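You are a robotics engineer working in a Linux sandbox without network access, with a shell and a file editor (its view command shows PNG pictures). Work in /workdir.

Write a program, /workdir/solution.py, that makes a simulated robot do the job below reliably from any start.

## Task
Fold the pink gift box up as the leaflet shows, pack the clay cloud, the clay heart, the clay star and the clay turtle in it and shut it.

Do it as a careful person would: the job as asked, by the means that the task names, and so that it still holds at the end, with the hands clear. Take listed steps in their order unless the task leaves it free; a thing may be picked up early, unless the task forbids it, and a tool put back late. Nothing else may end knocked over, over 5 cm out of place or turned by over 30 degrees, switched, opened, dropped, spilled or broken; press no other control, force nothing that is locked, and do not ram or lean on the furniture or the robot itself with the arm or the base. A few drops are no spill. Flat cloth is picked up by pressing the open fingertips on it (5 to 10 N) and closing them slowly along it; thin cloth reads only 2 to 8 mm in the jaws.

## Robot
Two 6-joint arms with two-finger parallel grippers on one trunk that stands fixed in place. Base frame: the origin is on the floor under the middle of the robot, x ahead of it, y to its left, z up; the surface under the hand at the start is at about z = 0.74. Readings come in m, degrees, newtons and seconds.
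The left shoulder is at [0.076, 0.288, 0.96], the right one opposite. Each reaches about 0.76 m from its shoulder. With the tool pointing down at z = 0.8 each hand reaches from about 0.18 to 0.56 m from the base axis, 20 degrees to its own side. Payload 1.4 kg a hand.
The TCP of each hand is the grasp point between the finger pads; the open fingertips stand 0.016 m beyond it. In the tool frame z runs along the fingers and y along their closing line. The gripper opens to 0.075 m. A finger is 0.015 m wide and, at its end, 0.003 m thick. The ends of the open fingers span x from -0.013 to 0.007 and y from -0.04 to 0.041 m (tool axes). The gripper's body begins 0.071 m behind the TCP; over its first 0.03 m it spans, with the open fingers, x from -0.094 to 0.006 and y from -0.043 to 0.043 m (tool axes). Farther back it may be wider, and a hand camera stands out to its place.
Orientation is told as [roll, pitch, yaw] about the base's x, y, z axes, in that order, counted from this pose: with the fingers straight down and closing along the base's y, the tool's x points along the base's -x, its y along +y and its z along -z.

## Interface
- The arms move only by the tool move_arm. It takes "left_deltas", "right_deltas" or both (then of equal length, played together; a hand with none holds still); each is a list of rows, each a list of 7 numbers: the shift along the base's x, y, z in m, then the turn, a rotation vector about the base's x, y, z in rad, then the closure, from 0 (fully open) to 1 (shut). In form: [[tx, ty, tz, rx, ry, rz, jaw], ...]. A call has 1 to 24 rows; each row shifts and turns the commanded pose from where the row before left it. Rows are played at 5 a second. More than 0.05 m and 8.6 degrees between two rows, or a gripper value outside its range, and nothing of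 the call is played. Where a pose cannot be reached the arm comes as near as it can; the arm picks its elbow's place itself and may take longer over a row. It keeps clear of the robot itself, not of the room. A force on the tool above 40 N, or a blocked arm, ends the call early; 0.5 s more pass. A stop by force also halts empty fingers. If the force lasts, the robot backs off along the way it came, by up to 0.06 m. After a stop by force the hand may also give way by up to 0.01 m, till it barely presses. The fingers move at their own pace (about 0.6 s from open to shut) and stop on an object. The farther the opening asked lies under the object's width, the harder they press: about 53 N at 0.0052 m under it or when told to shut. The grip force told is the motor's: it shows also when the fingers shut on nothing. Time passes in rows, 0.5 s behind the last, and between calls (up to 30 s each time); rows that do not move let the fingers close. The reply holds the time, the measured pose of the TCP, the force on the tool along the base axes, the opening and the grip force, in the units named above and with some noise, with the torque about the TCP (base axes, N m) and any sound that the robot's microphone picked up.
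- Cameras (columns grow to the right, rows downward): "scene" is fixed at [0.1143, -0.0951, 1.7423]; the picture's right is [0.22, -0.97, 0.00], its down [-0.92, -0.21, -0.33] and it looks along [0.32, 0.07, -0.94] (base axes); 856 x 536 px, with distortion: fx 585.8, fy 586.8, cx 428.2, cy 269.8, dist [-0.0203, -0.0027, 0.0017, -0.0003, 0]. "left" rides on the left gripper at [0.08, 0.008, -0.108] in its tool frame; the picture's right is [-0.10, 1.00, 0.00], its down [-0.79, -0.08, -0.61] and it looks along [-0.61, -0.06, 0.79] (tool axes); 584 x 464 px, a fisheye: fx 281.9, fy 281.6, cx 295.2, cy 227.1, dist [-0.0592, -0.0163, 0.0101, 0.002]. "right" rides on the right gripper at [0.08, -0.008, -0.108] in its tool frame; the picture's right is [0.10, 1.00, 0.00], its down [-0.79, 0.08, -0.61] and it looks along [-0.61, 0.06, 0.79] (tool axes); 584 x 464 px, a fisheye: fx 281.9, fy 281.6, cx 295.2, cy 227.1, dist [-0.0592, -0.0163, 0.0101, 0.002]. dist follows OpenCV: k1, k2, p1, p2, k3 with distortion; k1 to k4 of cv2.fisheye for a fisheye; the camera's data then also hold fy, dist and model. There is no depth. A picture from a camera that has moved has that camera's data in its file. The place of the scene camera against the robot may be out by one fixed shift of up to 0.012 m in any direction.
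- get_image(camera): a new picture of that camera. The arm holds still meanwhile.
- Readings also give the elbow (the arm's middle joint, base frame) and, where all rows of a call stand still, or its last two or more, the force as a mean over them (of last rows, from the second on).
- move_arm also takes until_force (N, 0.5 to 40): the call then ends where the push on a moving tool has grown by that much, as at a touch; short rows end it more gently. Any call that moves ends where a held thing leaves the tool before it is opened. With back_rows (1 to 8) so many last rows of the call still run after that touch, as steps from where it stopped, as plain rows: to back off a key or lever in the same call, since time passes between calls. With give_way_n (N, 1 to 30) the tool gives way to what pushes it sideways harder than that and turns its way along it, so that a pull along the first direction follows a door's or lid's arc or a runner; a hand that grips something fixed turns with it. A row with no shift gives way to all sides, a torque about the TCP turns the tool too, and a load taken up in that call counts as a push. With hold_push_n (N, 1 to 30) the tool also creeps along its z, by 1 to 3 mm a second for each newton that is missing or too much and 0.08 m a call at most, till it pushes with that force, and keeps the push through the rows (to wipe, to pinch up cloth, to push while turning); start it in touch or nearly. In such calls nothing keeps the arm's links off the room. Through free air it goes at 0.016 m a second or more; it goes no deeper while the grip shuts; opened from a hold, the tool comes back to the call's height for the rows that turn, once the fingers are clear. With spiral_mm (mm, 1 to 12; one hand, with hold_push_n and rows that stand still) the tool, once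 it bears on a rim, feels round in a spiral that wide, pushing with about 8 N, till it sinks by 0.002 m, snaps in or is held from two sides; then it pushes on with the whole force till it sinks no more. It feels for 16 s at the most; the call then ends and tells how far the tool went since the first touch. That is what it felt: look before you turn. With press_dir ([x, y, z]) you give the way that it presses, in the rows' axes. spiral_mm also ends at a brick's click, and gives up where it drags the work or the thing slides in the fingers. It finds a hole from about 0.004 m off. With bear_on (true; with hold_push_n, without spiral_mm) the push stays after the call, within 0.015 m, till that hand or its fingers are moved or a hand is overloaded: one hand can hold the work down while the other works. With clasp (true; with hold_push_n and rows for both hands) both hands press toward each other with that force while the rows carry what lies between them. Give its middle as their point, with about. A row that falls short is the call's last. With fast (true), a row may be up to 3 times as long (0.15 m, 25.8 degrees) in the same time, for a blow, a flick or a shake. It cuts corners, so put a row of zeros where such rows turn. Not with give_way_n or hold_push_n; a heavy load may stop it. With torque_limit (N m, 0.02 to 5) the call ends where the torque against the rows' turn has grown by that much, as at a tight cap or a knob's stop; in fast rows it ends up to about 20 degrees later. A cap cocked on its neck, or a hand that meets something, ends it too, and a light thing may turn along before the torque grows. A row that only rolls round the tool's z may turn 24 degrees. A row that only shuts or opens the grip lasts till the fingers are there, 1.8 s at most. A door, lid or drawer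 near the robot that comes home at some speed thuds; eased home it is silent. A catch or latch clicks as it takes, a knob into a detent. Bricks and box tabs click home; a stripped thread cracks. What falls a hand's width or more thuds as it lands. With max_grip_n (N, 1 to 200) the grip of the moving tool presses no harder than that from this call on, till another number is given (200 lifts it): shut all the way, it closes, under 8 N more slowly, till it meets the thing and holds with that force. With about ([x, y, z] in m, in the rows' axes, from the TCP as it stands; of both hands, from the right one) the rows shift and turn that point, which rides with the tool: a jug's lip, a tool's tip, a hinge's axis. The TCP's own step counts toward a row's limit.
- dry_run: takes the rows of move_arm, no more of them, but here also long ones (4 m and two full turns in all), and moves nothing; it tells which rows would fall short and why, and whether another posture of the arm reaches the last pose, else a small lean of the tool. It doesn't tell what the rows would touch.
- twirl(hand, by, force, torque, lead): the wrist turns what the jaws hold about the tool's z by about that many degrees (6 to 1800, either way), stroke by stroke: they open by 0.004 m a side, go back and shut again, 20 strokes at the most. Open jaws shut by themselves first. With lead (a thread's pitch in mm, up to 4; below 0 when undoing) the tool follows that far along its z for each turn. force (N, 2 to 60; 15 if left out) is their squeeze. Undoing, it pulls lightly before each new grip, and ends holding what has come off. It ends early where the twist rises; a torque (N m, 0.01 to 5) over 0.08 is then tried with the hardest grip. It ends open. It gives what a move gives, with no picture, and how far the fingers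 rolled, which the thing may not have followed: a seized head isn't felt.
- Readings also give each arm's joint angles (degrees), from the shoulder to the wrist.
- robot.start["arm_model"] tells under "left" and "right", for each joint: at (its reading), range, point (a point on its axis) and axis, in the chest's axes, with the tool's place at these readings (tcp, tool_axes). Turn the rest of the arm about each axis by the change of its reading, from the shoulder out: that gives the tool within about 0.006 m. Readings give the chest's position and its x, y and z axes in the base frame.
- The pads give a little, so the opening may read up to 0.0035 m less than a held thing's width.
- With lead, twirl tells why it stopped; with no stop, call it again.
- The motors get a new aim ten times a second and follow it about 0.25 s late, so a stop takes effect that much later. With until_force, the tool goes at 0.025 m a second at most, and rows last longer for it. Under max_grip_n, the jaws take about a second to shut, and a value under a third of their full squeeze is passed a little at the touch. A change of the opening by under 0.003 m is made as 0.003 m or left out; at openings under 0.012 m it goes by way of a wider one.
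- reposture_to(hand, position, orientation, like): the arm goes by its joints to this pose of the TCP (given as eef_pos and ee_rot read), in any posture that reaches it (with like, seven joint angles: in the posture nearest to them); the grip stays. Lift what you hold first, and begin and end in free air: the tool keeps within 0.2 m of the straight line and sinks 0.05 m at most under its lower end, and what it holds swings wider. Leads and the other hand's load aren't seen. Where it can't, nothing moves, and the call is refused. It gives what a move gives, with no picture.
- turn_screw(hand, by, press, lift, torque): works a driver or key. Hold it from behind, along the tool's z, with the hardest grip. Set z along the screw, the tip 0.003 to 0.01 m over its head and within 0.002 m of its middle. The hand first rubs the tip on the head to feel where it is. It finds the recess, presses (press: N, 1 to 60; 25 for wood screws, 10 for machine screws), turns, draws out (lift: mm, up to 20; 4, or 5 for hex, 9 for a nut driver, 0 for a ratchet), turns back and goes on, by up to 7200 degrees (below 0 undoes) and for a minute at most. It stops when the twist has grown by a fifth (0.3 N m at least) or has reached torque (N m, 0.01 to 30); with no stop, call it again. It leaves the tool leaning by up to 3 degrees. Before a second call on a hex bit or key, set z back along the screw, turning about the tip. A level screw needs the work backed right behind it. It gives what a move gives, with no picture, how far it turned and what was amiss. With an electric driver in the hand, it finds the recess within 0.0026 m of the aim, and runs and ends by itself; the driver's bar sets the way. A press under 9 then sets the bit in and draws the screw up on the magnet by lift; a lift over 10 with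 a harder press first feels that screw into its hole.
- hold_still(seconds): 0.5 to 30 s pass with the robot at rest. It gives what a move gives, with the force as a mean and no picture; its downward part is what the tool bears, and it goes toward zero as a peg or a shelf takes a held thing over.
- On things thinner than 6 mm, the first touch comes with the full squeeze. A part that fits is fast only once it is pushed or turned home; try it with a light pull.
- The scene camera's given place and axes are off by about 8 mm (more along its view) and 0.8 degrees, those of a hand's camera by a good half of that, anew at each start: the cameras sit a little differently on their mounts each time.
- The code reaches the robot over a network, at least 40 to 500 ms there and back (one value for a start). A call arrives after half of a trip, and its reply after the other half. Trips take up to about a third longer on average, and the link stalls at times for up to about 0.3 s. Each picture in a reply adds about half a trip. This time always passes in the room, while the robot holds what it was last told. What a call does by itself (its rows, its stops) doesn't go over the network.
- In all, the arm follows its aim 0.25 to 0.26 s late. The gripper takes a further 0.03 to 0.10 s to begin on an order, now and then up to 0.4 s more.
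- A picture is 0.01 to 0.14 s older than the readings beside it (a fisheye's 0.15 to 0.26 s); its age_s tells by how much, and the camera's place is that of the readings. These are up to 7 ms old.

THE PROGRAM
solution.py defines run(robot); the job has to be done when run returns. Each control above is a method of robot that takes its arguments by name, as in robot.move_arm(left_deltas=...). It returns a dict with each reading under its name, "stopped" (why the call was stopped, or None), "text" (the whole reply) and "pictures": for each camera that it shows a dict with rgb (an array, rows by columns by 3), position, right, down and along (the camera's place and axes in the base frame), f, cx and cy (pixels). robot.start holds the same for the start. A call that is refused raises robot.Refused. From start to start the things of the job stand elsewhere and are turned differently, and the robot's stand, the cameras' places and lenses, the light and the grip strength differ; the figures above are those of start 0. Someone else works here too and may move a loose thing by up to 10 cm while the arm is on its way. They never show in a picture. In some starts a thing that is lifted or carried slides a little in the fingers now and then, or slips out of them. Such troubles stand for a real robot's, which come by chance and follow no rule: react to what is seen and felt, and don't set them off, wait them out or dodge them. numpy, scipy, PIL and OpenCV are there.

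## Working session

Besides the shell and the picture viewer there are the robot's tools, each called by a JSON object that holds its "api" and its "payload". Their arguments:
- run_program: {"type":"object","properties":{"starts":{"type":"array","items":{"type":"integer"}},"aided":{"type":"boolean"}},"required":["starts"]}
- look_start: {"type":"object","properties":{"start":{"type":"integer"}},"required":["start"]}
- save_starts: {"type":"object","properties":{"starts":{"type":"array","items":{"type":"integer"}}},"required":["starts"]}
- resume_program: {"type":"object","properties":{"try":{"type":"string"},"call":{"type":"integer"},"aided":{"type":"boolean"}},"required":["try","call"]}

Start 0 reads:
clock: 0.0
left_eef_pos: [0.3264, 0.0731, 0.9529]
left_ee_rot: [0.1, -0.6, -0.4]
left_contact_force: [0.1, 0.0, -0.5]
left_torque: [0.02, 0.0, 0.0]
left_opening: 0.0752
left_gripper_force: 0.1
left_joint angles: [36.4, 24.7, 0.0, 80.4, 74.4, 90.4, 36.0]
left_elbow: [0.1649, 0.223, 1.1998]
right_eef_pos: [0.3159, -0.2357, 0.9517]
right_ee_rot: [0.5, -0.4, 0.2]
right_contact_force: [-0.4, 0.0, -0.5]
right_torque: [0.0, -0.02, -0.02]
right_opening: 0.0752
right_gripper_force: 0.0
right_joint angles: [11.9, 7.5, 0.0, 103.0, 69.0, 89.6, 11.7]
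right_elbow: [0.1131, -0.2889, 1.2217]
chest position: [-0.0001, -0.0, 0.9598]
chest axes: [[1.0, -0.0004, 0.0], [0.0004, 1.0, 0.0], [0.0, 0.0, 1.0]]
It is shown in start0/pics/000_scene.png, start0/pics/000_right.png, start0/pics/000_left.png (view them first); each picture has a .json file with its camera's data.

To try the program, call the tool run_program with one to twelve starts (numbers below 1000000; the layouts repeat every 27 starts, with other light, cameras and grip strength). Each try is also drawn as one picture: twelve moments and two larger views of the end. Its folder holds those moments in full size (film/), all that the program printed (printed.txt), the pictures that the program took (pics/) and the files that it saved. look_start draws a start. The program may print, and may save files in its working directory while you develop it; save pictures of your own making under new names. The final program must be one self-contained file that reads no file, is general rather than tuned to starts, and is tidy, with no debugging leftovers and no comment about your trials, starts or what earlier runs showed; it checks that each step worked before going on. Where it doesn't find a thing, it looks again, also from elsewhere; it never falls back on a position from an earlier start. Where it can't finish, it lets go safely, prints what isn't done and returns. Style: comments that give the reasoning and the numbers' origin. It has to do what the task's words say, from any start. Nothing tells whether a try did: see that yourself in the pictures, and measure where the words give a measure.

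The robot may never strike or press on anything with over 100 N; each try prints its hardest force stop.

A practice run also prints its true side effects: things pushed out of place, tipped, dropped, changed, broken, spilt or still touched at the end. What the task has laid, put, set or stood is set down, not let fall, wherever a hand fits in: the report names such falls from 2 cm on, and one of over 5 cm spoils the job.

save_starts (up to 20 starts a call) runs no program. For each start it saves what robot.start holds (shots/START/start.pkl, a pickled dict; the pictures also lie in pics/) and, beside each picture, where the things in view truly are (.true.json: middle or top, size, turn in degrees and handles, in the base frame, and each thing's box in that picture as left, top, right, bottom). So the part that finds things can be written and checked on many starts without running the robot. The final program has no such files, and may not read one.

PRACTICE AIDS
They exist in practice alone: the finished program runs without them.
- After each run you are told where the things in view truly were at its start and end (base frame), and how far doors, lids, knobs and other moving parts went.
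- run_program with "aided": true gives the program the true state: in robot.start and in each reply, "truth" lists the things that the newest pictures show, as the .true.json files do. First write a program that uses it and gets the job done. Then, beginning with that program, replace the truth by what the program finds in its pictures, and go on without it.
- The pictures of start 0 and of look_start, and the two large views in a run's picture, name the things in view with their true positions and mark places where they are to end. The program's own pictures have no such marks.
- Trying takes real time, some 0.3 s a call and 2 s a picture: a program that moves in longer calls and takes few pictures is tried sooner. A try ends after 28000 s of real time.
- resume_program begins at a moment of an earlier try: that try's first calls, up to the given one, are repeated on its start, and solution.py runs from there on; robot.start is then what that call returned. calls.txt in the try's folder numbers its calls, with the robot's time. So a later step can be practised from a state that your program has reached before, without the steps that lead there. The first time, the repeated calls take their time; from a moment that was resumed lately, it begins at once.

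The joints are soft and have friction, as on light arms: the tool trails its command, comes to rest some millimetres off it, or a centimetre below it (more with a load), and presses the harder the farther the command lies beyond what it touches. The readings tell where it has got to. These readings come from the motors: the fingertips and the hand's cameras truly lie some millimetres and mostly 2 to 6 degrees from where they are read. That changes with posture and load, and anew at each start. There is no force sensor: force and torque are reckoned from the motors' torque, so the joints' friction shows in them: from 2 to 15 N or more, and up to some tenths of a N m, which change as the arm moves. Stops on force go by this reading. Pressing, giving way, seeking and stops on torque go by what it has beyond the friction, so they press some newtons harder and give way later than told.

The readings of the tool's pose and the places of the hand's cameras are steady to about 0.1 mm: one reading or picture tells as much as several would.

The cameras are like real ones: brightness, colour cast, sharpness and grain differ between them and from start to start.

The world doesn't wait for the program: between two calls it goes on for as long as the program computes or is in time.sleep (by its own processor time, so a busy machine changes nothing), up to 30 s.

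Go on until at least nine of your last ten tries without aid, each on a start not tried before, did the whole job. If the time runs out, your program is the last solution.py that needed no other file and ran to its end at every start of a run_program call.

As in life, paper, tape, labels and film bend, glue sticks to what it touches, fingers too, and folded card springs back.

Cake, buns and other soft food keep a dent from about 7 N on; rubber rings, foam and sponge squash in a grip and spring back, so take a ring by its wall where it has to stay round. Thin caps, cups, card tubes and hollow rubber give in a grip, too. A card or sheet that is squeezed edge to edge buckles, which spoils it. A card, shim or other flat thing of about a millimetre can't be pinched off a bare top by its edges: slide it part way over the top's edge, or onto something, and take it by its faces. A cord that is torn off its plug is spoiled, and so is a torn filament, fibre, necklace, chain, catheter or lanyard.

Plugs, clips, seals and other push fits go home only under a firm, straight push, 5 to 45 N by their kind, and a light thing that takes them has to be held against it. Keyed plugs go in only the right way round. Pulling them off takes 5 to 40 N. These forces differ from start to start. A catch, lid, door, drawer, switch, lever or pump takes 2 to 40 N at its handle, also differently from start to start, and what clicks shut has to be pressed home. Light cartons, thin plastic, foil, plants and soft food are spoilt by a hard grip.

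```bash
cd /workdir; ls -laR . | head -50; cat start0/pics/*.json; nproc; free -g; python3 -V; pip list 2>/dev/null
```

```text
.:
total 16
drwxr-xr-x  4 agent agent 4096 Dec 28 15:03 .
drwxr-xr-x 22 root  root  4096 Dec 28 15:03 ..
drwxr-xr-x  2 agent agent 4096 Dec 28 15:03 pics
drwxr-xr-x  3 agent agent 4096 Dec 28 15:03 start0

./pics:
total 8
drwxr-xr-x 2 agent agent 4096 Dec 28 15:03 .
drwxr-xr-x 4 agent agent 4096 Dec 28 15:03 ..

./start0:
total 12
drwxr-xr-x 3 agent agent 4096 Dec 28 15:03 .
drwxr-xr-x 4 agent agent 4096 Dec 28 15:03 ..
drwxr-xr-x 2 agent agent 4096 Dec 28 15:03 pics

./start0/pics:
total 1236
drwxr-xr-x 2 agent agent   4096 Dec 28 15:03 .
drwxr-xr-x 3 agent agent   4096 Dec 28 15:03 ..
-rw-r--r-- 1 agent agent    273 Jan  1  1970 000_left.json
-rw-r--r-- 1 agent agent 314104 Jan  1  1970 000_left.png
-rw-r--r-- 1 agent agent    275 Jan  1  1970 000_right.json
-rw-r--r-- 1 agent agent 362232 Jan  1  1970 000_right.png
-rw-r--r-- 1 agent agent    277 Jan  1  1970 000_scene.json
-rw-r--r-- 1 agent agent 564318 Jan  1  1970 000_scene.png
{"position": [0.2455, 0.0813, 1.0584], "right": [0.1033, 0.9946, 0.0002], "down": [0.7791, -0.081, 0.6217], "along": [0.6184, -0.064, -0.7833], "f": 281.9, "cx": 295.2, "cy": 227.1, "fy": 281.6, "dist": [-0.0592, -0.0163, 0.0101, 0.002], "model": "fisheye", "age_s": 0.212}{"position": [0.2351, -0.2448, 1.0588], "right": [-0.1021, 0.9948, 0.0061], "down": [0.7817, 0.0765, 0.6189], "along": [0.6152, 0.0679, -0.7854], "f": 281.9, "cx": 295.2, "cy": 227.1, "fy": 281.6, "dist": [-0.0592, -0.0163, 0.0101, 0.002], "model": "fisheye", "age_s": 0.174}{"position": [0.1143, -0.0951, 1.7423], "right": [0.2226, -0.9749, 0.0], "down": [-0.9197, -0.21, -0.3317], "along": [0.3234, 0.0738, -0.9434], "f": 585.8, "cx": 428.2, "cy":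 269.8, "fy": 586.8, "dist": [-0.0203, -0.0027, 0.0017, -0.0003, 0], "model": "radial", "age_s": 0.073}2
               total        used        free      shared  buff/cache   available
Mem:               3           0           3           0           0           3
Swap:              0           0           0
Python 3.13.15
```

View /workdir/start0/pics/000_scene.png

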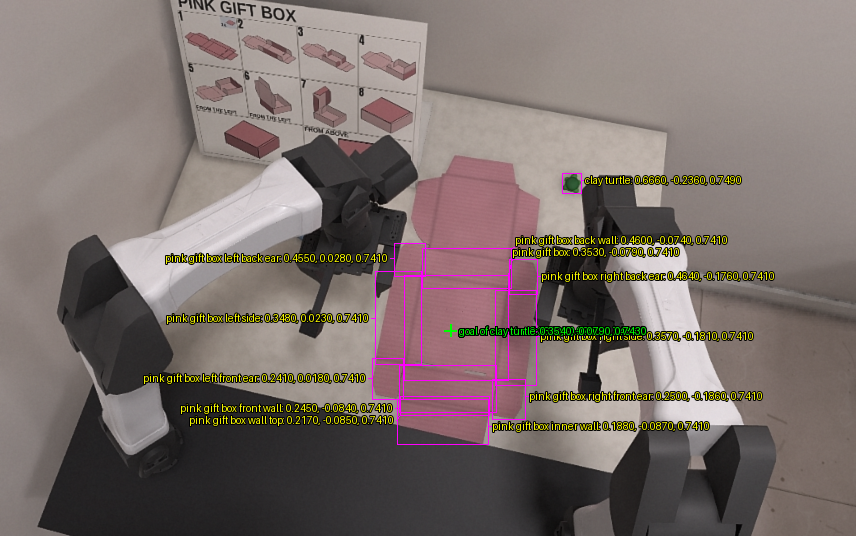

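View /workdir/start0/pics/000_right.png

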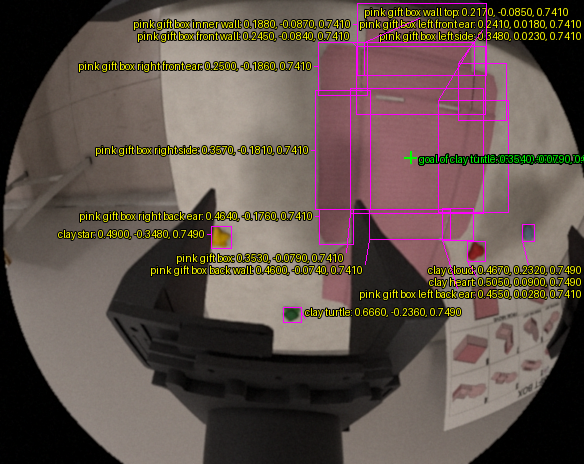

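View /workdir/start0/pics/000_left.png

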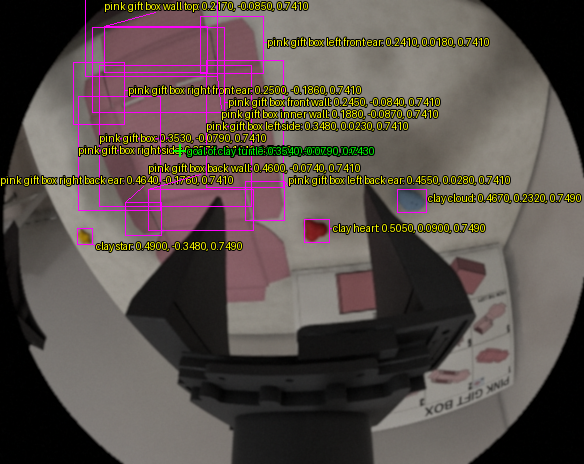

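{"api": "save_starts", "payload": {"starts": [0,1,2,3,4,5,6,7,8,9,10,11,12,13]}}

```text
shots/0: start.pkl, pics/000_scene.true.json, pics/000_right.true.json, pics/000_left.true.json
shots/1: start.pkl, pics/000_scene.true.json, pics/000_right.true.json, pics/000_left.true.json
shots/2: start.pkl, pics/000_scene.true.json, pics/000_right.true.json, pics/000_left.true.json
shots/3: start.pkl, pics/000_scene.true.json, pics/000_right.true.json, pics/000_left.true.json
shots/4: start.pkl, pics/000_scene.true.json, pics/000_right.true.json, pics/000_left.true.json
shots/5: start.pkl, pics/000_scene.true.json, pics/000_right.true.json, pics/000_left.true.json
shots/6: start.pkl, pics/000_scene.true.json, pics/000_right.true.json, pics/000_left.true.json
shots/7: start.pkl, pics/000_scene.true.json, pics/000_right.true.json, pics/000_left.true.json
shots/8: start.pkl, pics/000_scene.true.json, pics/000_right.true.json, pics/000_left.true.json
shots/9: start.pkl, pics/000_scene.true.json, pics/000_right.true.json, pics/000_left.true.json
shots/10: start.pkl, pics/000_scene.true.json, pics/000_right.true.json, pics/000_left.true.json
shots/11: start.pkl, pics/000_scene.true.json, pics/000_right.true.json, pics/000_left.true.json
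shots/12: start.pkl, pics/000_scene.true.json, pics/000_right.true.json, pics/000_left.true.json
shots/13: start.pkl, pics/000_scene.true.json, pics/000_right.true.json, pics/000_left.true.json
```

```bash
cd /workdir; ls -la shots/0 shots/0/pics; cat shots/0/pics/000_scene.true.json; echo; python3 -c "
import pickle,pprint
d=pickle.load(open('shots/0/start.pkl','rb'))
for k,v in d.items():
    if k=='pictures':
        for c,p in v.items(): print(c,{a:(b if a!='rgb' else b.shape) for a,b in p.items()})
    else: print(k); pprint.pprint(v)
import numpy, scipy, cv2, PIL
print(numpy.__version__,scipy.__version__,cv2.__version__)
"; python3 -c "import mujoco"; python3 -c "import matplotlib"; which gcc g++
```

```text
shots/0:
total 2952
drwxr-xr-x  3 agent agent    4096 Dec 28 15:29 .
drwxr-xr-x 16 agent agent    4096 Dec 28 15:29 ..
drwxr-xr-x  2 agent agent    4096 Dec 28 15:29 pics
-rw-r--r--  1 agent agent 3007251 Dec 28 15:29 start.pkl

shots/0/pics:
total 1204
drwxr-xr-x 2 agent agent   4096 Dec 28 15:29 .
drwxr-xr-x 3 agent agent   4096 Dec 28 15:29 ..
-rw-r--r-- 1 agent agent    273 Jan  1  1970 000_left.json
-rw-r--r-- 1 agent agent 289591 Jan  1  1970 000_left.png
-rw-r--r-- 1 agent agent   3306 Jan  1  1970 000_left.true.json
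-rw-r--r-- 1 agent agent    275 Jan  1  1970 000_right.json
-rw-r--r-- 1 agent agent 344950 Jan  1  1970 000_right.png
-rw-r--r-- 1 agent agent   3341 Jan  1  1970 000_right.true.json
-rw-r--r-- 1 agent agent    277 Jan  1  1970 000_scene.json
-rw-r--r-- 1 agent agent 560078 Jan  1  1970 000_scene.png
-rw-r--r-- 1 agent agent   3265 Jan  1  1970 000_scene.true.json
{"time_s": 0.0, "things": [{"name": "pink gift box", "centre": [0.353, -0.079, 0.741], "size": [0.153, 0.163, 0.003], "yaw": -87.0, "tilt": 0, "foot_top_z": [0.74, 0.743], "box": [404, 275, 508, 380]}, {"name": "clay cloud", "centre": [0.467, 0.232, 0.749], "size": [0.053, 0.031, 0.018], "yaw": -117.0, "tilt": 0, "foot_top_z": [0.74, 0.758]}, {"name": "pink gift box inside", "top": [0.354, -0.079, 0.743], "size": [0.126, 0.126], "yaw": -87.0}, {"name": "clay heart", "centre": [0.505, 0.09, 0.749], "size": [0.038, 0.038, 0.018], "yaw": -57.0, "tilt": 0, "foot_top_z": [0.74, 0.758]}, {"name": "clay star", "centre": [0.49, -0.348, 0.749], "size": [0.039, 0.038, 0.018], "yaw": -131.0, "tilt": 0, "foot_top_z": [0.74, 0.757]}, {"name": "clay turtle", "centre": [0.666, -0.236, 0.749], "size": [0.032, 0.038, 0.018], "yaw": 84.0, "tilt": 0, "foot_top_z": [0.74, 0.758], "box": [562, 173, 581, 193]}, {"name": "pink gift box left side", "centre": [0.348, 0.023, 0.741], "moves": "turns", "axis": [1.0, 0.04, 0.0], "pivot": [0.349, -0.003, 0.741], "now": -0.0, "shut_open": [90.0, 0.0], "box": [375, 271, 421, 364]}, {"name": "pink gift box right side", "centre": [0.357, -0.181, 0.741], "moves": "turns", "axis": [-1.0, -0.04, 0.0], "pivot": [0.356, -0.156, 0.741], "now": -0.0, "shut_open": [90.0, 0.0], "box": [495, 290, 536, 385]}, {"name": "pink gift box right front ear", "centre": [0.25, -0.186, 0.741], "handles": [[0.227, -0.183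, 0.741]], "moves": "turns", "axis": [-0.04, 1.0, 0.0], "pivot": [0.279, -0.185, 0.741], "now": -0.0, "shut_open": [90.0, 0.0], "box": [492, 379, 525, 419]}, {"name": "pink gift box left front ear", "centre": [0.241, 0.018, 0.741], "handles": [[0.218, 0.007, 0.741]], "moves": "turns", "axis": [-0.04, 1.0, 0.0], "pivot": [0.27, 0.02, 0.741], "now": -0.0, "shut_open": [90.0, 0.0], "box": [372, 358, 403, 399]}, {"name": "pink gift box left back ear", "centre": [0.455, 0.028, 0.741], "handles": [[0.477, 0.018, 0.741]], "moves": "turns", "axis": [0.04, -1.0, 0.0], "pivot": [0.426, 0.027, 0.741], "now": 0.0, "shut_open": [90.0, 0.0], "box": [394, 243, 425, 276]}, {"name": "pink gift box right back ear", "centre": [0.464, -0.176, 0.741], "handles": [[0.486, -0.171, 0.741]], "moves": "turns", "axis": [0.04, -1.0, 0.0], "pivot": [0.435, -0.178, 0.741], "now": 0.0, "shut_open": [90.0, 0.0], "box": [509, 259, 537, 294]}, {"name": "pink gift box front wall", "centre": [0.245, -0.084, 0.741], "moves": "turns", "axis": [-0.04, 1.0, 0.0], "pivot": [0.271, -0.083, 0.741], "now": -0.0, "shut_open": [90.0, 0.0], "box": [399, 365, 496, 412]}, {"name": "pink gift box wall top", "centre": [0.217, -0.085, 0.741], "moves": "turns", "axis": [-0.04, 1.0, 0.0], "pivot": [0.22, -0.085, 0.741], "now": -0.0, "shut_open": [90.0, 0.0], "box": [400, 396, 489, 415]}, {"name": "pink gift box inner wall", "centre": [0.188, -0.087, 0.741], "handles": [[0.171, -0.087, 0.741]], "moves": "turns", "axis": [-0.04, 1.0, 0.0], "pivot": [0.213, -0.085, 0.741], "now": 0.0, "shut_open": [90.0, 0.0], "box": [397, 399, 488, 444]}, {"name": "pink gift box back wall", "centre": [0.46, -0.074, 0.741], "moves": "turns", "axis": [0.04, -1.0, 0.0], "pivot": [0.434, -0.076, 0.741], "now": -0.0, "shut_open": [90.0, 0.0], "box":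 [422, 248, 511, 288]}]}
stopped
None
text
('clock: 0.0\n'
 'left_eef_pos: [0.3264, 0.0731, 0.9529]\n'
 'left_ee_rot: [0.1, -0.6, -0.4]\n'
 'left_contact_force: [0.1, 0.0, -0.5]\n'
 'left_torque: [0.02, 0.0, 0.0]\n'
 'left_opening: 0.0752\n'
 'left_gripper_force: 0.1\n'
 'left_joint angles: [36.4, 24.7, 0.0, 80.4, 74.4, 90.4, 36.0]\n'
 'left_elbow: [0.1649, 0.223, 1.1998]\n'
 'right_eef_pos: [0.3159, -0.2357, 0.9517]\n'
 'right_ee_rot: [0.5, -0.4, 0.2]\n'
 'right_contact_force: [-0.4, 0.0, -0.5]\n'
 'right_torque: [0.0, -0.02, -0.02]\n'
 'right_opening: 0.0752\n'
 'right_gripper_force: 0.0\n'
 'right_joint angles: [11.9, 7.5, 0.0, 103.0, 69.0, 89.6, 11.7]\n'
 'right_elbow: [0.1131, -0.2889, 1.2217]\n'
 'chest position: [-0.0001, -0.0, 0.9598]\n'
 'chest axes: [[1.0, -0.0004, 0.0], [0.0004, 1.0, 0.0], [0.0, 0.0, 1.0]]')
clock
0.0
left_eef_pos
[0.3264, 0.0731, 0.9529]
left_ee_rot
[0.1, -0.6, -0.4]
left_contact_force
[0.1, 0.0, -0.5]
left_torque
[0.02, 0.0, 0.0]
left_opening
0.0752
left_gripper_force
0.1
left_joint angles
[36.4, 24.7, 0.0, 80.4, 74.4, 90.4, 36.0]
left_elbow
[0.1649, 0.223, 1.1998]
right_eef_pos
[0.3159, -0.2357, 0.9517]
right_ee_rot
[0.5, -0.4, 0.2]
right_contact_force
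[-0.4, 0.0, -0.5]
right_torque
[0.0, -0.02, -0.02]
right_opening
0.0752
right_gripper_force
0.0
right_joint angles
[11.9, 7.5, 0.0, 103.0, 69.0, 89.6, 11.7]
right_elbow
[0.1131, -0.2889, 1.2217]
chest position
[-0.0001, -0.0, 0.9598]
chest axes
[[1.0, -0.0004, 0.0], [0.0004, 1.0, 0.0], [0.0, 0.0, 1.0]]
scene {'position': array([ 0.1143, -0.0951,  1.7423]), 'right': array([ 0.2226, -0.9749,  0.    ]), 'down': array([-0.9197, -0.21  , -0.3317]), 'along': array([ 0.3234,  0.0738, -0.9434]), 'f': 585.8, 'cx': 428.2, 'cy': 269.8, 'fy': 586.8, 'dist': array([-0.0203, -0.0027,  0.0017, -0.0003,  0.    ]), 'model': 'radial', 'age_s': 0.073, 'rgb': (536, 856, 3)}
right {'position': array([ 0.2351, -0.2448,  1.0588]), 'right': array([-0.1021,  0.9948,  0.0061]), 'down': array([0.7817, 0.0765, 0.6189]), 'along': array([ 0.6152,  0.0679, -0.7854]), 'f': 281.9, 'cx': 295.2, 'cy': 227.1, 'fy': 281.6, 'dist': array([-0.0592, -0.0163,  0.0101,  0.002 ]), 'model': 'fisheye', 'age_s': 0.174, 'rgb': (464, 584, 3)}
left {'position': array([0.2455, 0.0813, 1.0584]), 'right': array([1.033e-01, 9.946e-01, 2.000e-04]), 'down': array([ 0.7791, -0.081 ,  0.6217]), 'along': array([ 0.6184, -0.064 , -0.7833]), 'f': 281.9, 'cx': 295.2, 'cy': 227.1, 'fy': 281.6, 'dist': array([-0.0592, -0.0163,  0.0101,  0.002 ]), 'model': 'fisheye', 'age_s': 0.212, 'rgb': (464, 584, 3)}
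arm_model
{'left': {'at': [36.37, 24.73, 0.0, 80.45, 74.35, 90.41, 36.0],
          'axis': [[0.0, 0.0, -1.0],
                   [0.593, 0.8052, 0.0],
                   [0.0, 0.0, 0.0],
                   [0.593, 0.8052, 0.0],
                   [0.593, 0.8052, 0.0],
                   [0.8052, -0.5929, 0.0081],
                   [-0.0108, -0.001, 0.9999]],
          'point': [[0.06, 0.3, -0.0409],
                    [0.0761, 0.2881, 0.0],
                    [0.0761, 0.2881, 0.0],
                    [0.165, 0.2226, 0.2398],
                    [0.3681, 0.0731, 0.2335],
                    [0.4004, 0.0493, 0.1599],
                    [0.369, 0.0728, 0.1242]],
          'range': [[-148.0, 173.0],
                    [-88.0, 118.0],
                    [0.0, 0.0],
                    [2.0, 175.0],
                    [-88.0, 88.0],
                    [2.0, 178.0],
                    [-118.0, 118.0]],
          'slides': [False, False, False, False, False, False, False],
          'tcp': [0.3264, 0.0732, -0.0072],
          'tool_axes': [[-0.9999, 0.0064, -0.0108],
                        [0.0064, 1.0, 0.001],
                        [0.0108, 0.001, -0.9999]]},
 'right': {'at': [11.91, 7.47, 0.0, 103.01, 69.04, 89.57, 11.69],
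           'axis': [[0.0, 0.0, 1.0],
                    [-0.2063, 0.9785, 0.0],
                    [0.0, 0.0, 0.0],
                    [-0.2063, 0.9785, 0.0],
                    [-0.2063, 0.9785, 0.0],
                    [-0.9785, -0.2063, -0.0084],
                    [0.0067, 0.009, -0.9999]],
           'point': [[0.06, -0.3, -0.0409],
                     [0.0796, -0.2958, 0.0],
                     [0.0796, -0.2958, 0.0],
                     [0.1132, -0.2888, 0.2618],
                     [0.3583, -0.2371, 0.2322],
                     [0.3975, -0.2288, 0.1586],
                     [0.3591, -0.2367, 0.1229]],
           'range': [[-148.0, 173.0],
                     [-88.0, 118.0],
                     [0.0, 0.0],
                     [2.0, 175.0],
                     [-88.0, 88.0],
                     [2.0, 178.0],
                     [-118.0, 118.0]],
           'slides': [False, False, False, False, False, False, False],
           'tcp': [0.316, -0.2356, -0.0083],
           'tool_axes': [[-1.0, -0.0037, -0.0067],
                         [-0.0038, 1.0, 0.009],
                         [0.0067, 0.009, -0.9999]]}}
2.3.5 1.16.1 4.12.0Traceback (most recent call last):
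  File "<string>", line 1, in <module>
    import matplotlib
ModuleNotFoundError: No module named 'matplotlib'
which: no gcc in (/usr/local/sbin:/usr/local/bin:/usr/sbin:/usr/bin:/sbin:/bin)
which: no g++ in (/usr/local/sbin:/usr/local/bin:/usr/sbin:/usr/bin:/sbin:/bin)
```

{"api": "save_starts", "payload": {"starts": [14,15,16,17,18,19,20,21,22,23,24,25,26]}}

```text
shots/14: start.pkl, pics/000_scene.true.json, pics/000_right.true.json, pics/000_left.true.json
shots/15: start.pkl, pics/000_scene.true.json, pics/000_right.true.json, pics/000_left.true.json
shots/16: start.pkl, pics/000_scene.true.json, pics/000_right.true.json, pics/000_left.true.json
shots/17: start.pkl, pics/000_scene.true.json, pics/000_right.true.json, pics/000_left.true.json
shots/18: start.pkl, pics/000_scene.true.json, pics/000_right.true.json, pics/000_left.true.json
shots/19: start.pkl, pics/000_scene.true.json, pics/000_right.true.json, pics/000_left.true.json
shots/20: start.pkl, pics/000_scene.true.json, pics/000_right.true.json, pics/000_left.true.json
shots/21: start.pkl, pics/000_scene.true.json, pics/000_right.true.json, pics/000_left.true.json
shots/22: start.pkl, pics/000_scene.true.json, pics/000_right.true.json, pics/000_left.true.json
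shots/23: start.pkl, pics/000_scene.true.json, pics/000_right.true.json, pics/000_left.true.json
shots/24: start.pkl, pics/000_scene.true.json, pics/000_right.true.json, pics/000_left.true.json
shots/25: start.pkl, pics/000_scene.true.json, pics/000_right.true.json, pics/000_left.true.json
shots/26: start.pkl, pics/000_scene.true.json, pics/000_right.true.json, pics/000_left.true.json
```

```bash
cd /workdir; python3 -c "
import json
for s in range(27):
    T={}
    for c in ['scene','left','right']:
        for t in json.load(open(f'shots/{s}/pics/000_{c}.true.json'))['things']: T[t['name']]=t
    b=T['pink gift box']
    print(s,b['centre'],b['size'],b['yaw'],[ (k[5:],T[k]['centre'][:2],T[k]['size']) for k in T if k.startswith('clay')], [k for k in T if not k.startswith('clay') and not k.startswith('pink')])
"
python3 -c "
from PIL import Image
W=Image.new('RGB',(428*4,268*4))
for s in range(16):
    W.paste(Image.open(f'shots/{s}/pics/000_scene.png').resize((428,268)),((s%4)*428,(s//4)*268))
W.save('pics/sheet.png')
im=Image.open('shots/0/pics/000_scene.png').crop((160,0,440,175)).resize((1400,875),Image.LANCZOS); im.save('pics/leaf.png')
"
```

```text
0 [0.353, -0.079, 0.741] [0.153, 0.163, 0.003] -87.0 [('cloud', [0.467, 0.232], [0.053, 0.031, 0.018]), ('heart', [0.505, 0.09], [0.038, 0.038, 0.018]), ('star', [0.49, -0.348], [0.039, 0.038, 0.018]), ('turtle', [0.666, -0.236], [0.032, 0.038, 0.018])] []
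1 [0.334, -0.034, 0.741] [0.153, 0.163, 0.003] -106.0 [('cloud', [0.365, 0.286], [0.053, 0.031, 0.018]), ('heart', [0.432, 0.156], [0.038, 0.038, 0.018]), ('star', [0.586, -0.293], [0.039, 0.038, 0.018]), ('turtle', [0.5, -0.25], [0.032, 0.038, 0.018])] []
2 [0.339, -0.055, 0.741] [0.153, 0.163, 0.003] -101.0 [('cloud', [0.514, 0.209], [0.053, 0.031, 0.018]), ('heart', [0.359, 0.214], [0.038, 0.038, 0.018]), ('star', [0.741, -0.218], [0.039, 0.038, 0.018]), ('turtle', [0.514, -0.263], [0.032, 0.038, 0.018])] []
3 [0.416, -0.057, 0.741] [0.153, 0.163, 0.003] 170.0 [('cloud', [0.644, 0.155], [0.053, 0.031, 0.018]), ('heart', [0.587, -0.27], [0.038, 0.038, 0.018]), ('star', [0.262, -0.202], [0.039, 0.038, 0.018]), ('turtle', [0.22, -0.063], [0.032, 0.038, 0.018])] []
4 [0.302, 0.079, 0.741] [0.153, 0.163, 0.003] -102.0 [('cloud', [0.352, 0.308], [0.053, 0.031, 0.018]), ('heart', [0.331, 0.42], [0.038, 0.038, 0.018]), ('star', [0.572, -0.137], [0.039, 0.038, 0.018]), ('turtle', [0.294, -0.099], [0.032, 0.038, 0.018])] ['box leaflet']
5 [0.371, 0.045, 0.741] [0.153, 0.163, 0.003] -103.0 [('cloud', [0.484, 0.327], [0.053, 0.031, 0.018]), ('heart', [0.391, 0.229], [0.038, 0.038, 0.018]), ('star', [0.471, -0.209], [0.039, 0.038, 0.018]), ('turtle', [0.549, -0.179], [0.032, 0.038, 0.018])] []
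6 [0.41, -0.146, 0.741] [0.153, 0.163, 0.003] -101.0 [('cloud', [0.503, 0.07], [0.053, 0.031, 0.018]), ('heart', [0.493, 0.162], [0.038, 0.038, 0.018]), ('star', [0.595, -0.347], [0.039, 0.038, 0.018]), ('turtle', [0.474, -0.352], [0.032, 0.038, 0.018])] []
7 [0.335, -0.003, 0.741] [0.153, 0.163, 0.003] -127.0 [('cloud', [0.517, 0.167], [0.053, 0.031, 0.018]), ('heart', [0.41, 0.205], [0.038, 0.038, 0.018]), ('star', [0.319, -0.287], [0.039, 0.038, 0.018]), ('turtle', [0.531, -0.312], [0.032, 0.038, 0.018])] []
8 [0.397, 0.055, 0.741] [0.153, 0.163, 0.003] -116.0 [('cloud', [0.445, 0.261], [0.053, 0.031, 0.018]), ('heart', [0.334, 0.28], [0.038, 0.038, 0.018]), ('star', [0.606, -0.211], [0.039, 0.038, 0.018]), ('turtle', [0.757, -0.126], [0.032, 0.038, 0.018])] []
9 [0.364, -0.062, 0.741] [0.153, 0.163, 0.003] -93.0 [('cloud', [0.415, 0.217], [0.053, 0.031, 0.018]), ('heart', [0.53, 0.111], [0.038, 0.038, 0.018]), ('star', [0.685, -0.208], [0.039, 0.038, 0.018]), ('turtle', [0.528, -0.243], [0.032, 0.038, 0.018])] []
10 [0.394, -0.111, 0.741] [0.153, 0.163, 0.003] -95.0 [('cloud', [0.327, 0.147], [0.053, 0.031, 0.018]), ('heart', [0.469, 0.308], [0.038, 0.038, 0.018]), ('star', [0.545, -0.301], [0.039, 0.038, 0.018]), ('turtle', [0.653, -0.307], [0.032, 0.038, 0.018])] []
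11 [0.322, -0.081, 0.741] [0.153, 0.163, 0.003] -82.0 [('cloud', [0.437, 0.138], [0.053, 0.031, 0.018]), ('heart', [0.405, 0.301], [0.038, 0.038, 0.018]), ('star', [0.625, -0.194], [0.039, 0.038, 0.018]), ('turtle', [0.697, -0.259], [0.032, 0.038, 0.018])] []
12 [0.406, -0.143, 0.741] [0.153, 0.163, 0.003] -85.0 [('cloud', [0.368, 0.254], [0.053, 0.031, 0.018]), ('heart', [0.412, 0.124], [0.038, 0.038, 0.018]), ('star', [0.576, -0.316], [0.039, 0.038, 0.018]), ('turtle', [0.459, -0.327], [0.032, 0.038, 0.018])] []
13 [0.378, -0.087, 0.741] [0.153, 0.163, 0.003] -105.0 [('cloud', [0.455, 0.301], [0.053, 0.031, 0.018]), ('heart', [0.412, 0.19], [0.038, 0.038, 0.018]), ('star', [0.486, -0.284], [0.039, 0.038, 0.018]), ('turtle', [0.418, -0.284], [0.032, 0.038, 0.018])] []
14 [0.396, -0.045, 0.741] [0.153, 0.163, 0.003] -121.0 [('cloud', [0.522, 0.106], [0.053, 0.031, 0.018]), ('heart', [0.409, 0.23], [0.038, 0.038, 0.018]), ('star', [0.632, -0.314], [0.039, 0.038, 0.018]), ('turtle', [0.765, -0.162], [0.032, 0.038, 0.018])] []
15 [0.391, -0.077, 0.741] [0.153, 0.163, 0.003] -80.0 [('cloud', [0.441, 0.287], [0.053, 0.031, 0.018]), ('heart', [0.538, 0.203], [0.038, 0.038, 0.018]), ('star', [0.724, -0.168], [0.039, 0.038, 0.018]), ('turtle', [0.531, -0.236], [0.032, 0.038, 0.018])] []
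16 [0.425, -0.007, 0.741] [0.153, 0.163, 0.003] -93.0 [('cloud', [0.34, 0.222], [0.053, 0.031, 0.018]), ('heart', [0.467, 0.324], [0.038, 0.038, 0.018]), ('star', [0.381, -0.269], [0.039, 0.038, 0.018]), ('turtle', [0.458, -0.196], [0.032, 0.038, 0.018])] []
17 [0.313, -0.11, 0.741] [0.153, 0.163, 0.003] -106.0 [('cloud', [0.481, 0.097], [0.053, 0.031, 0.018]), ('heart', [0.399, 0.048], [0.038, 0.038, 0.018]), ('star', [0.595, -0.299], [0.039, 0.038, 0.018]), ('turtle', [0.248, -0.301], [0.032, 0.038, 0.018])] []
18 [0.363, -0.071, 0.741] [0.153, 0.163, 0.003] -89.0 [('cloud', [0.473, 0.233], [0.053, 0.031, 0.018]), ('heart', [0.348, 0.13], [0.038, 0.038, 0.018]), ('star', [0.62, -0.231], [0.039, 0.038, 0.018]), ('turtle', [0.556, -0.3], [0.032, 0.038, 0.018])] []
19 [0.35, 0.018, 0.741] [0.153, 0.163, 0.003] -93.0 [('cloud', [0.424, 0.207], [0.053, 0.031, 0.018]), ('heart', [0.338, 0.32], [0.038, 0.038, 0.018]), ('star', [0.479, -0.173], [0.039, 0.038, 0.018]), ('turtle', [0.369, -0.171], [0.032, 0.038, 0.018])] []
20 [0.406, -0.016, 0.741] [0.153, 0.163, 0.003] -108.0 [('cloud', [0.451, 0.248], [0.053, 0.031, 0.018]), ('heart', [0.33, 0.183], [0.038, 0.038, 0.018]), ('star', [0.488, -0.203], [0.039, 0.038, 0.018]), ('turtle', [0.764, -0.178], [0.032, 0.038, 0.018])] []
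21 [0.367, -0.116, 0.741] [0.153, 0.163, 0.003] -82.0 [('cloud', [0.311, 0.134], [0.053, 0.031, 0.018]), ('heart', [0.462, 0.165], [0.038, 0.038, 0.018]), ('star', [0.402, -0.269], [0.039, 0.038, 0.018]), ('turtle', [0.553, -0.316], [0.032, 0.038, 0.018])] []
22 [0.452, -0.051, 0.741] [0.153, 0.163, 0.003] -117.0 [('cloud', [0.514, 0.162], [0.053, 0.031, 0.018]), ('heart', [0.502, 0.307], [0.038, 0.038, 0.018]), ('star', [0.645, -0.326], [0.039, 0.038, 0.018]), ('turtle', [0.478, -0.332], [0.032, 0.038, 0.018])] []
23 [0.342, -0.066, 0.741] [0.153, 0.163, 0.003] -100.0 [('cloud', [0.328, 0.141], [0.053, 0.031, 0.018]), ('heart', [0.494, 0.191], [0.038, 0.038, 0.018]), ('star', [0.444, -0.276], [0.039, 0.038, 0.018]), ('turtle', [0.697, -0.238], [0.032, 0.038, 0.018])] []
24 [0.448, -0.052, 0.741] [0.153, 0.163, 0.003] -128.0 [('cloud', [0.507, 0.192], [0.053, 0.031, 0.018]), ('heart', [0.35, 0.168], [0.038, 0.038, 0.018]), ('star', [0.32, -0.261], [0.039, 0.038, 0.018]), ('turtle', [0.631, -0.358], [0.032, 0.038, 0.018])] []
25 [0.336, -0.076, 0.741] [0.153, 0.163, 0.003] -82.0 [('cloud', [0.329, 0.125], [0.053, 0.031, 0.018]), ('heart', [0.497, 0.18], [0.038, 0.038, 0.018]), ('star', [0.621, -0.261], [0.039, 0.038, 0.018]), ('turtle', [0.431, -0.302], [0.032, 0.038, 0.018])] []
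26 [0.341, -0.169, 0.741] [0.153, 0.163, 0.003] -85.0 [('cloud', [0.344, 0.032], [0.053, 0.031, 0.018]), ('heart', [0.407, 0.123], [0.038, 0.038, 0.018]), ('star', [0.391, -0.394], [0.039, 0.038, 0.018]), ('turtle', [0.704, -0.396], [0.032, 0.038, 0.018])] []
```

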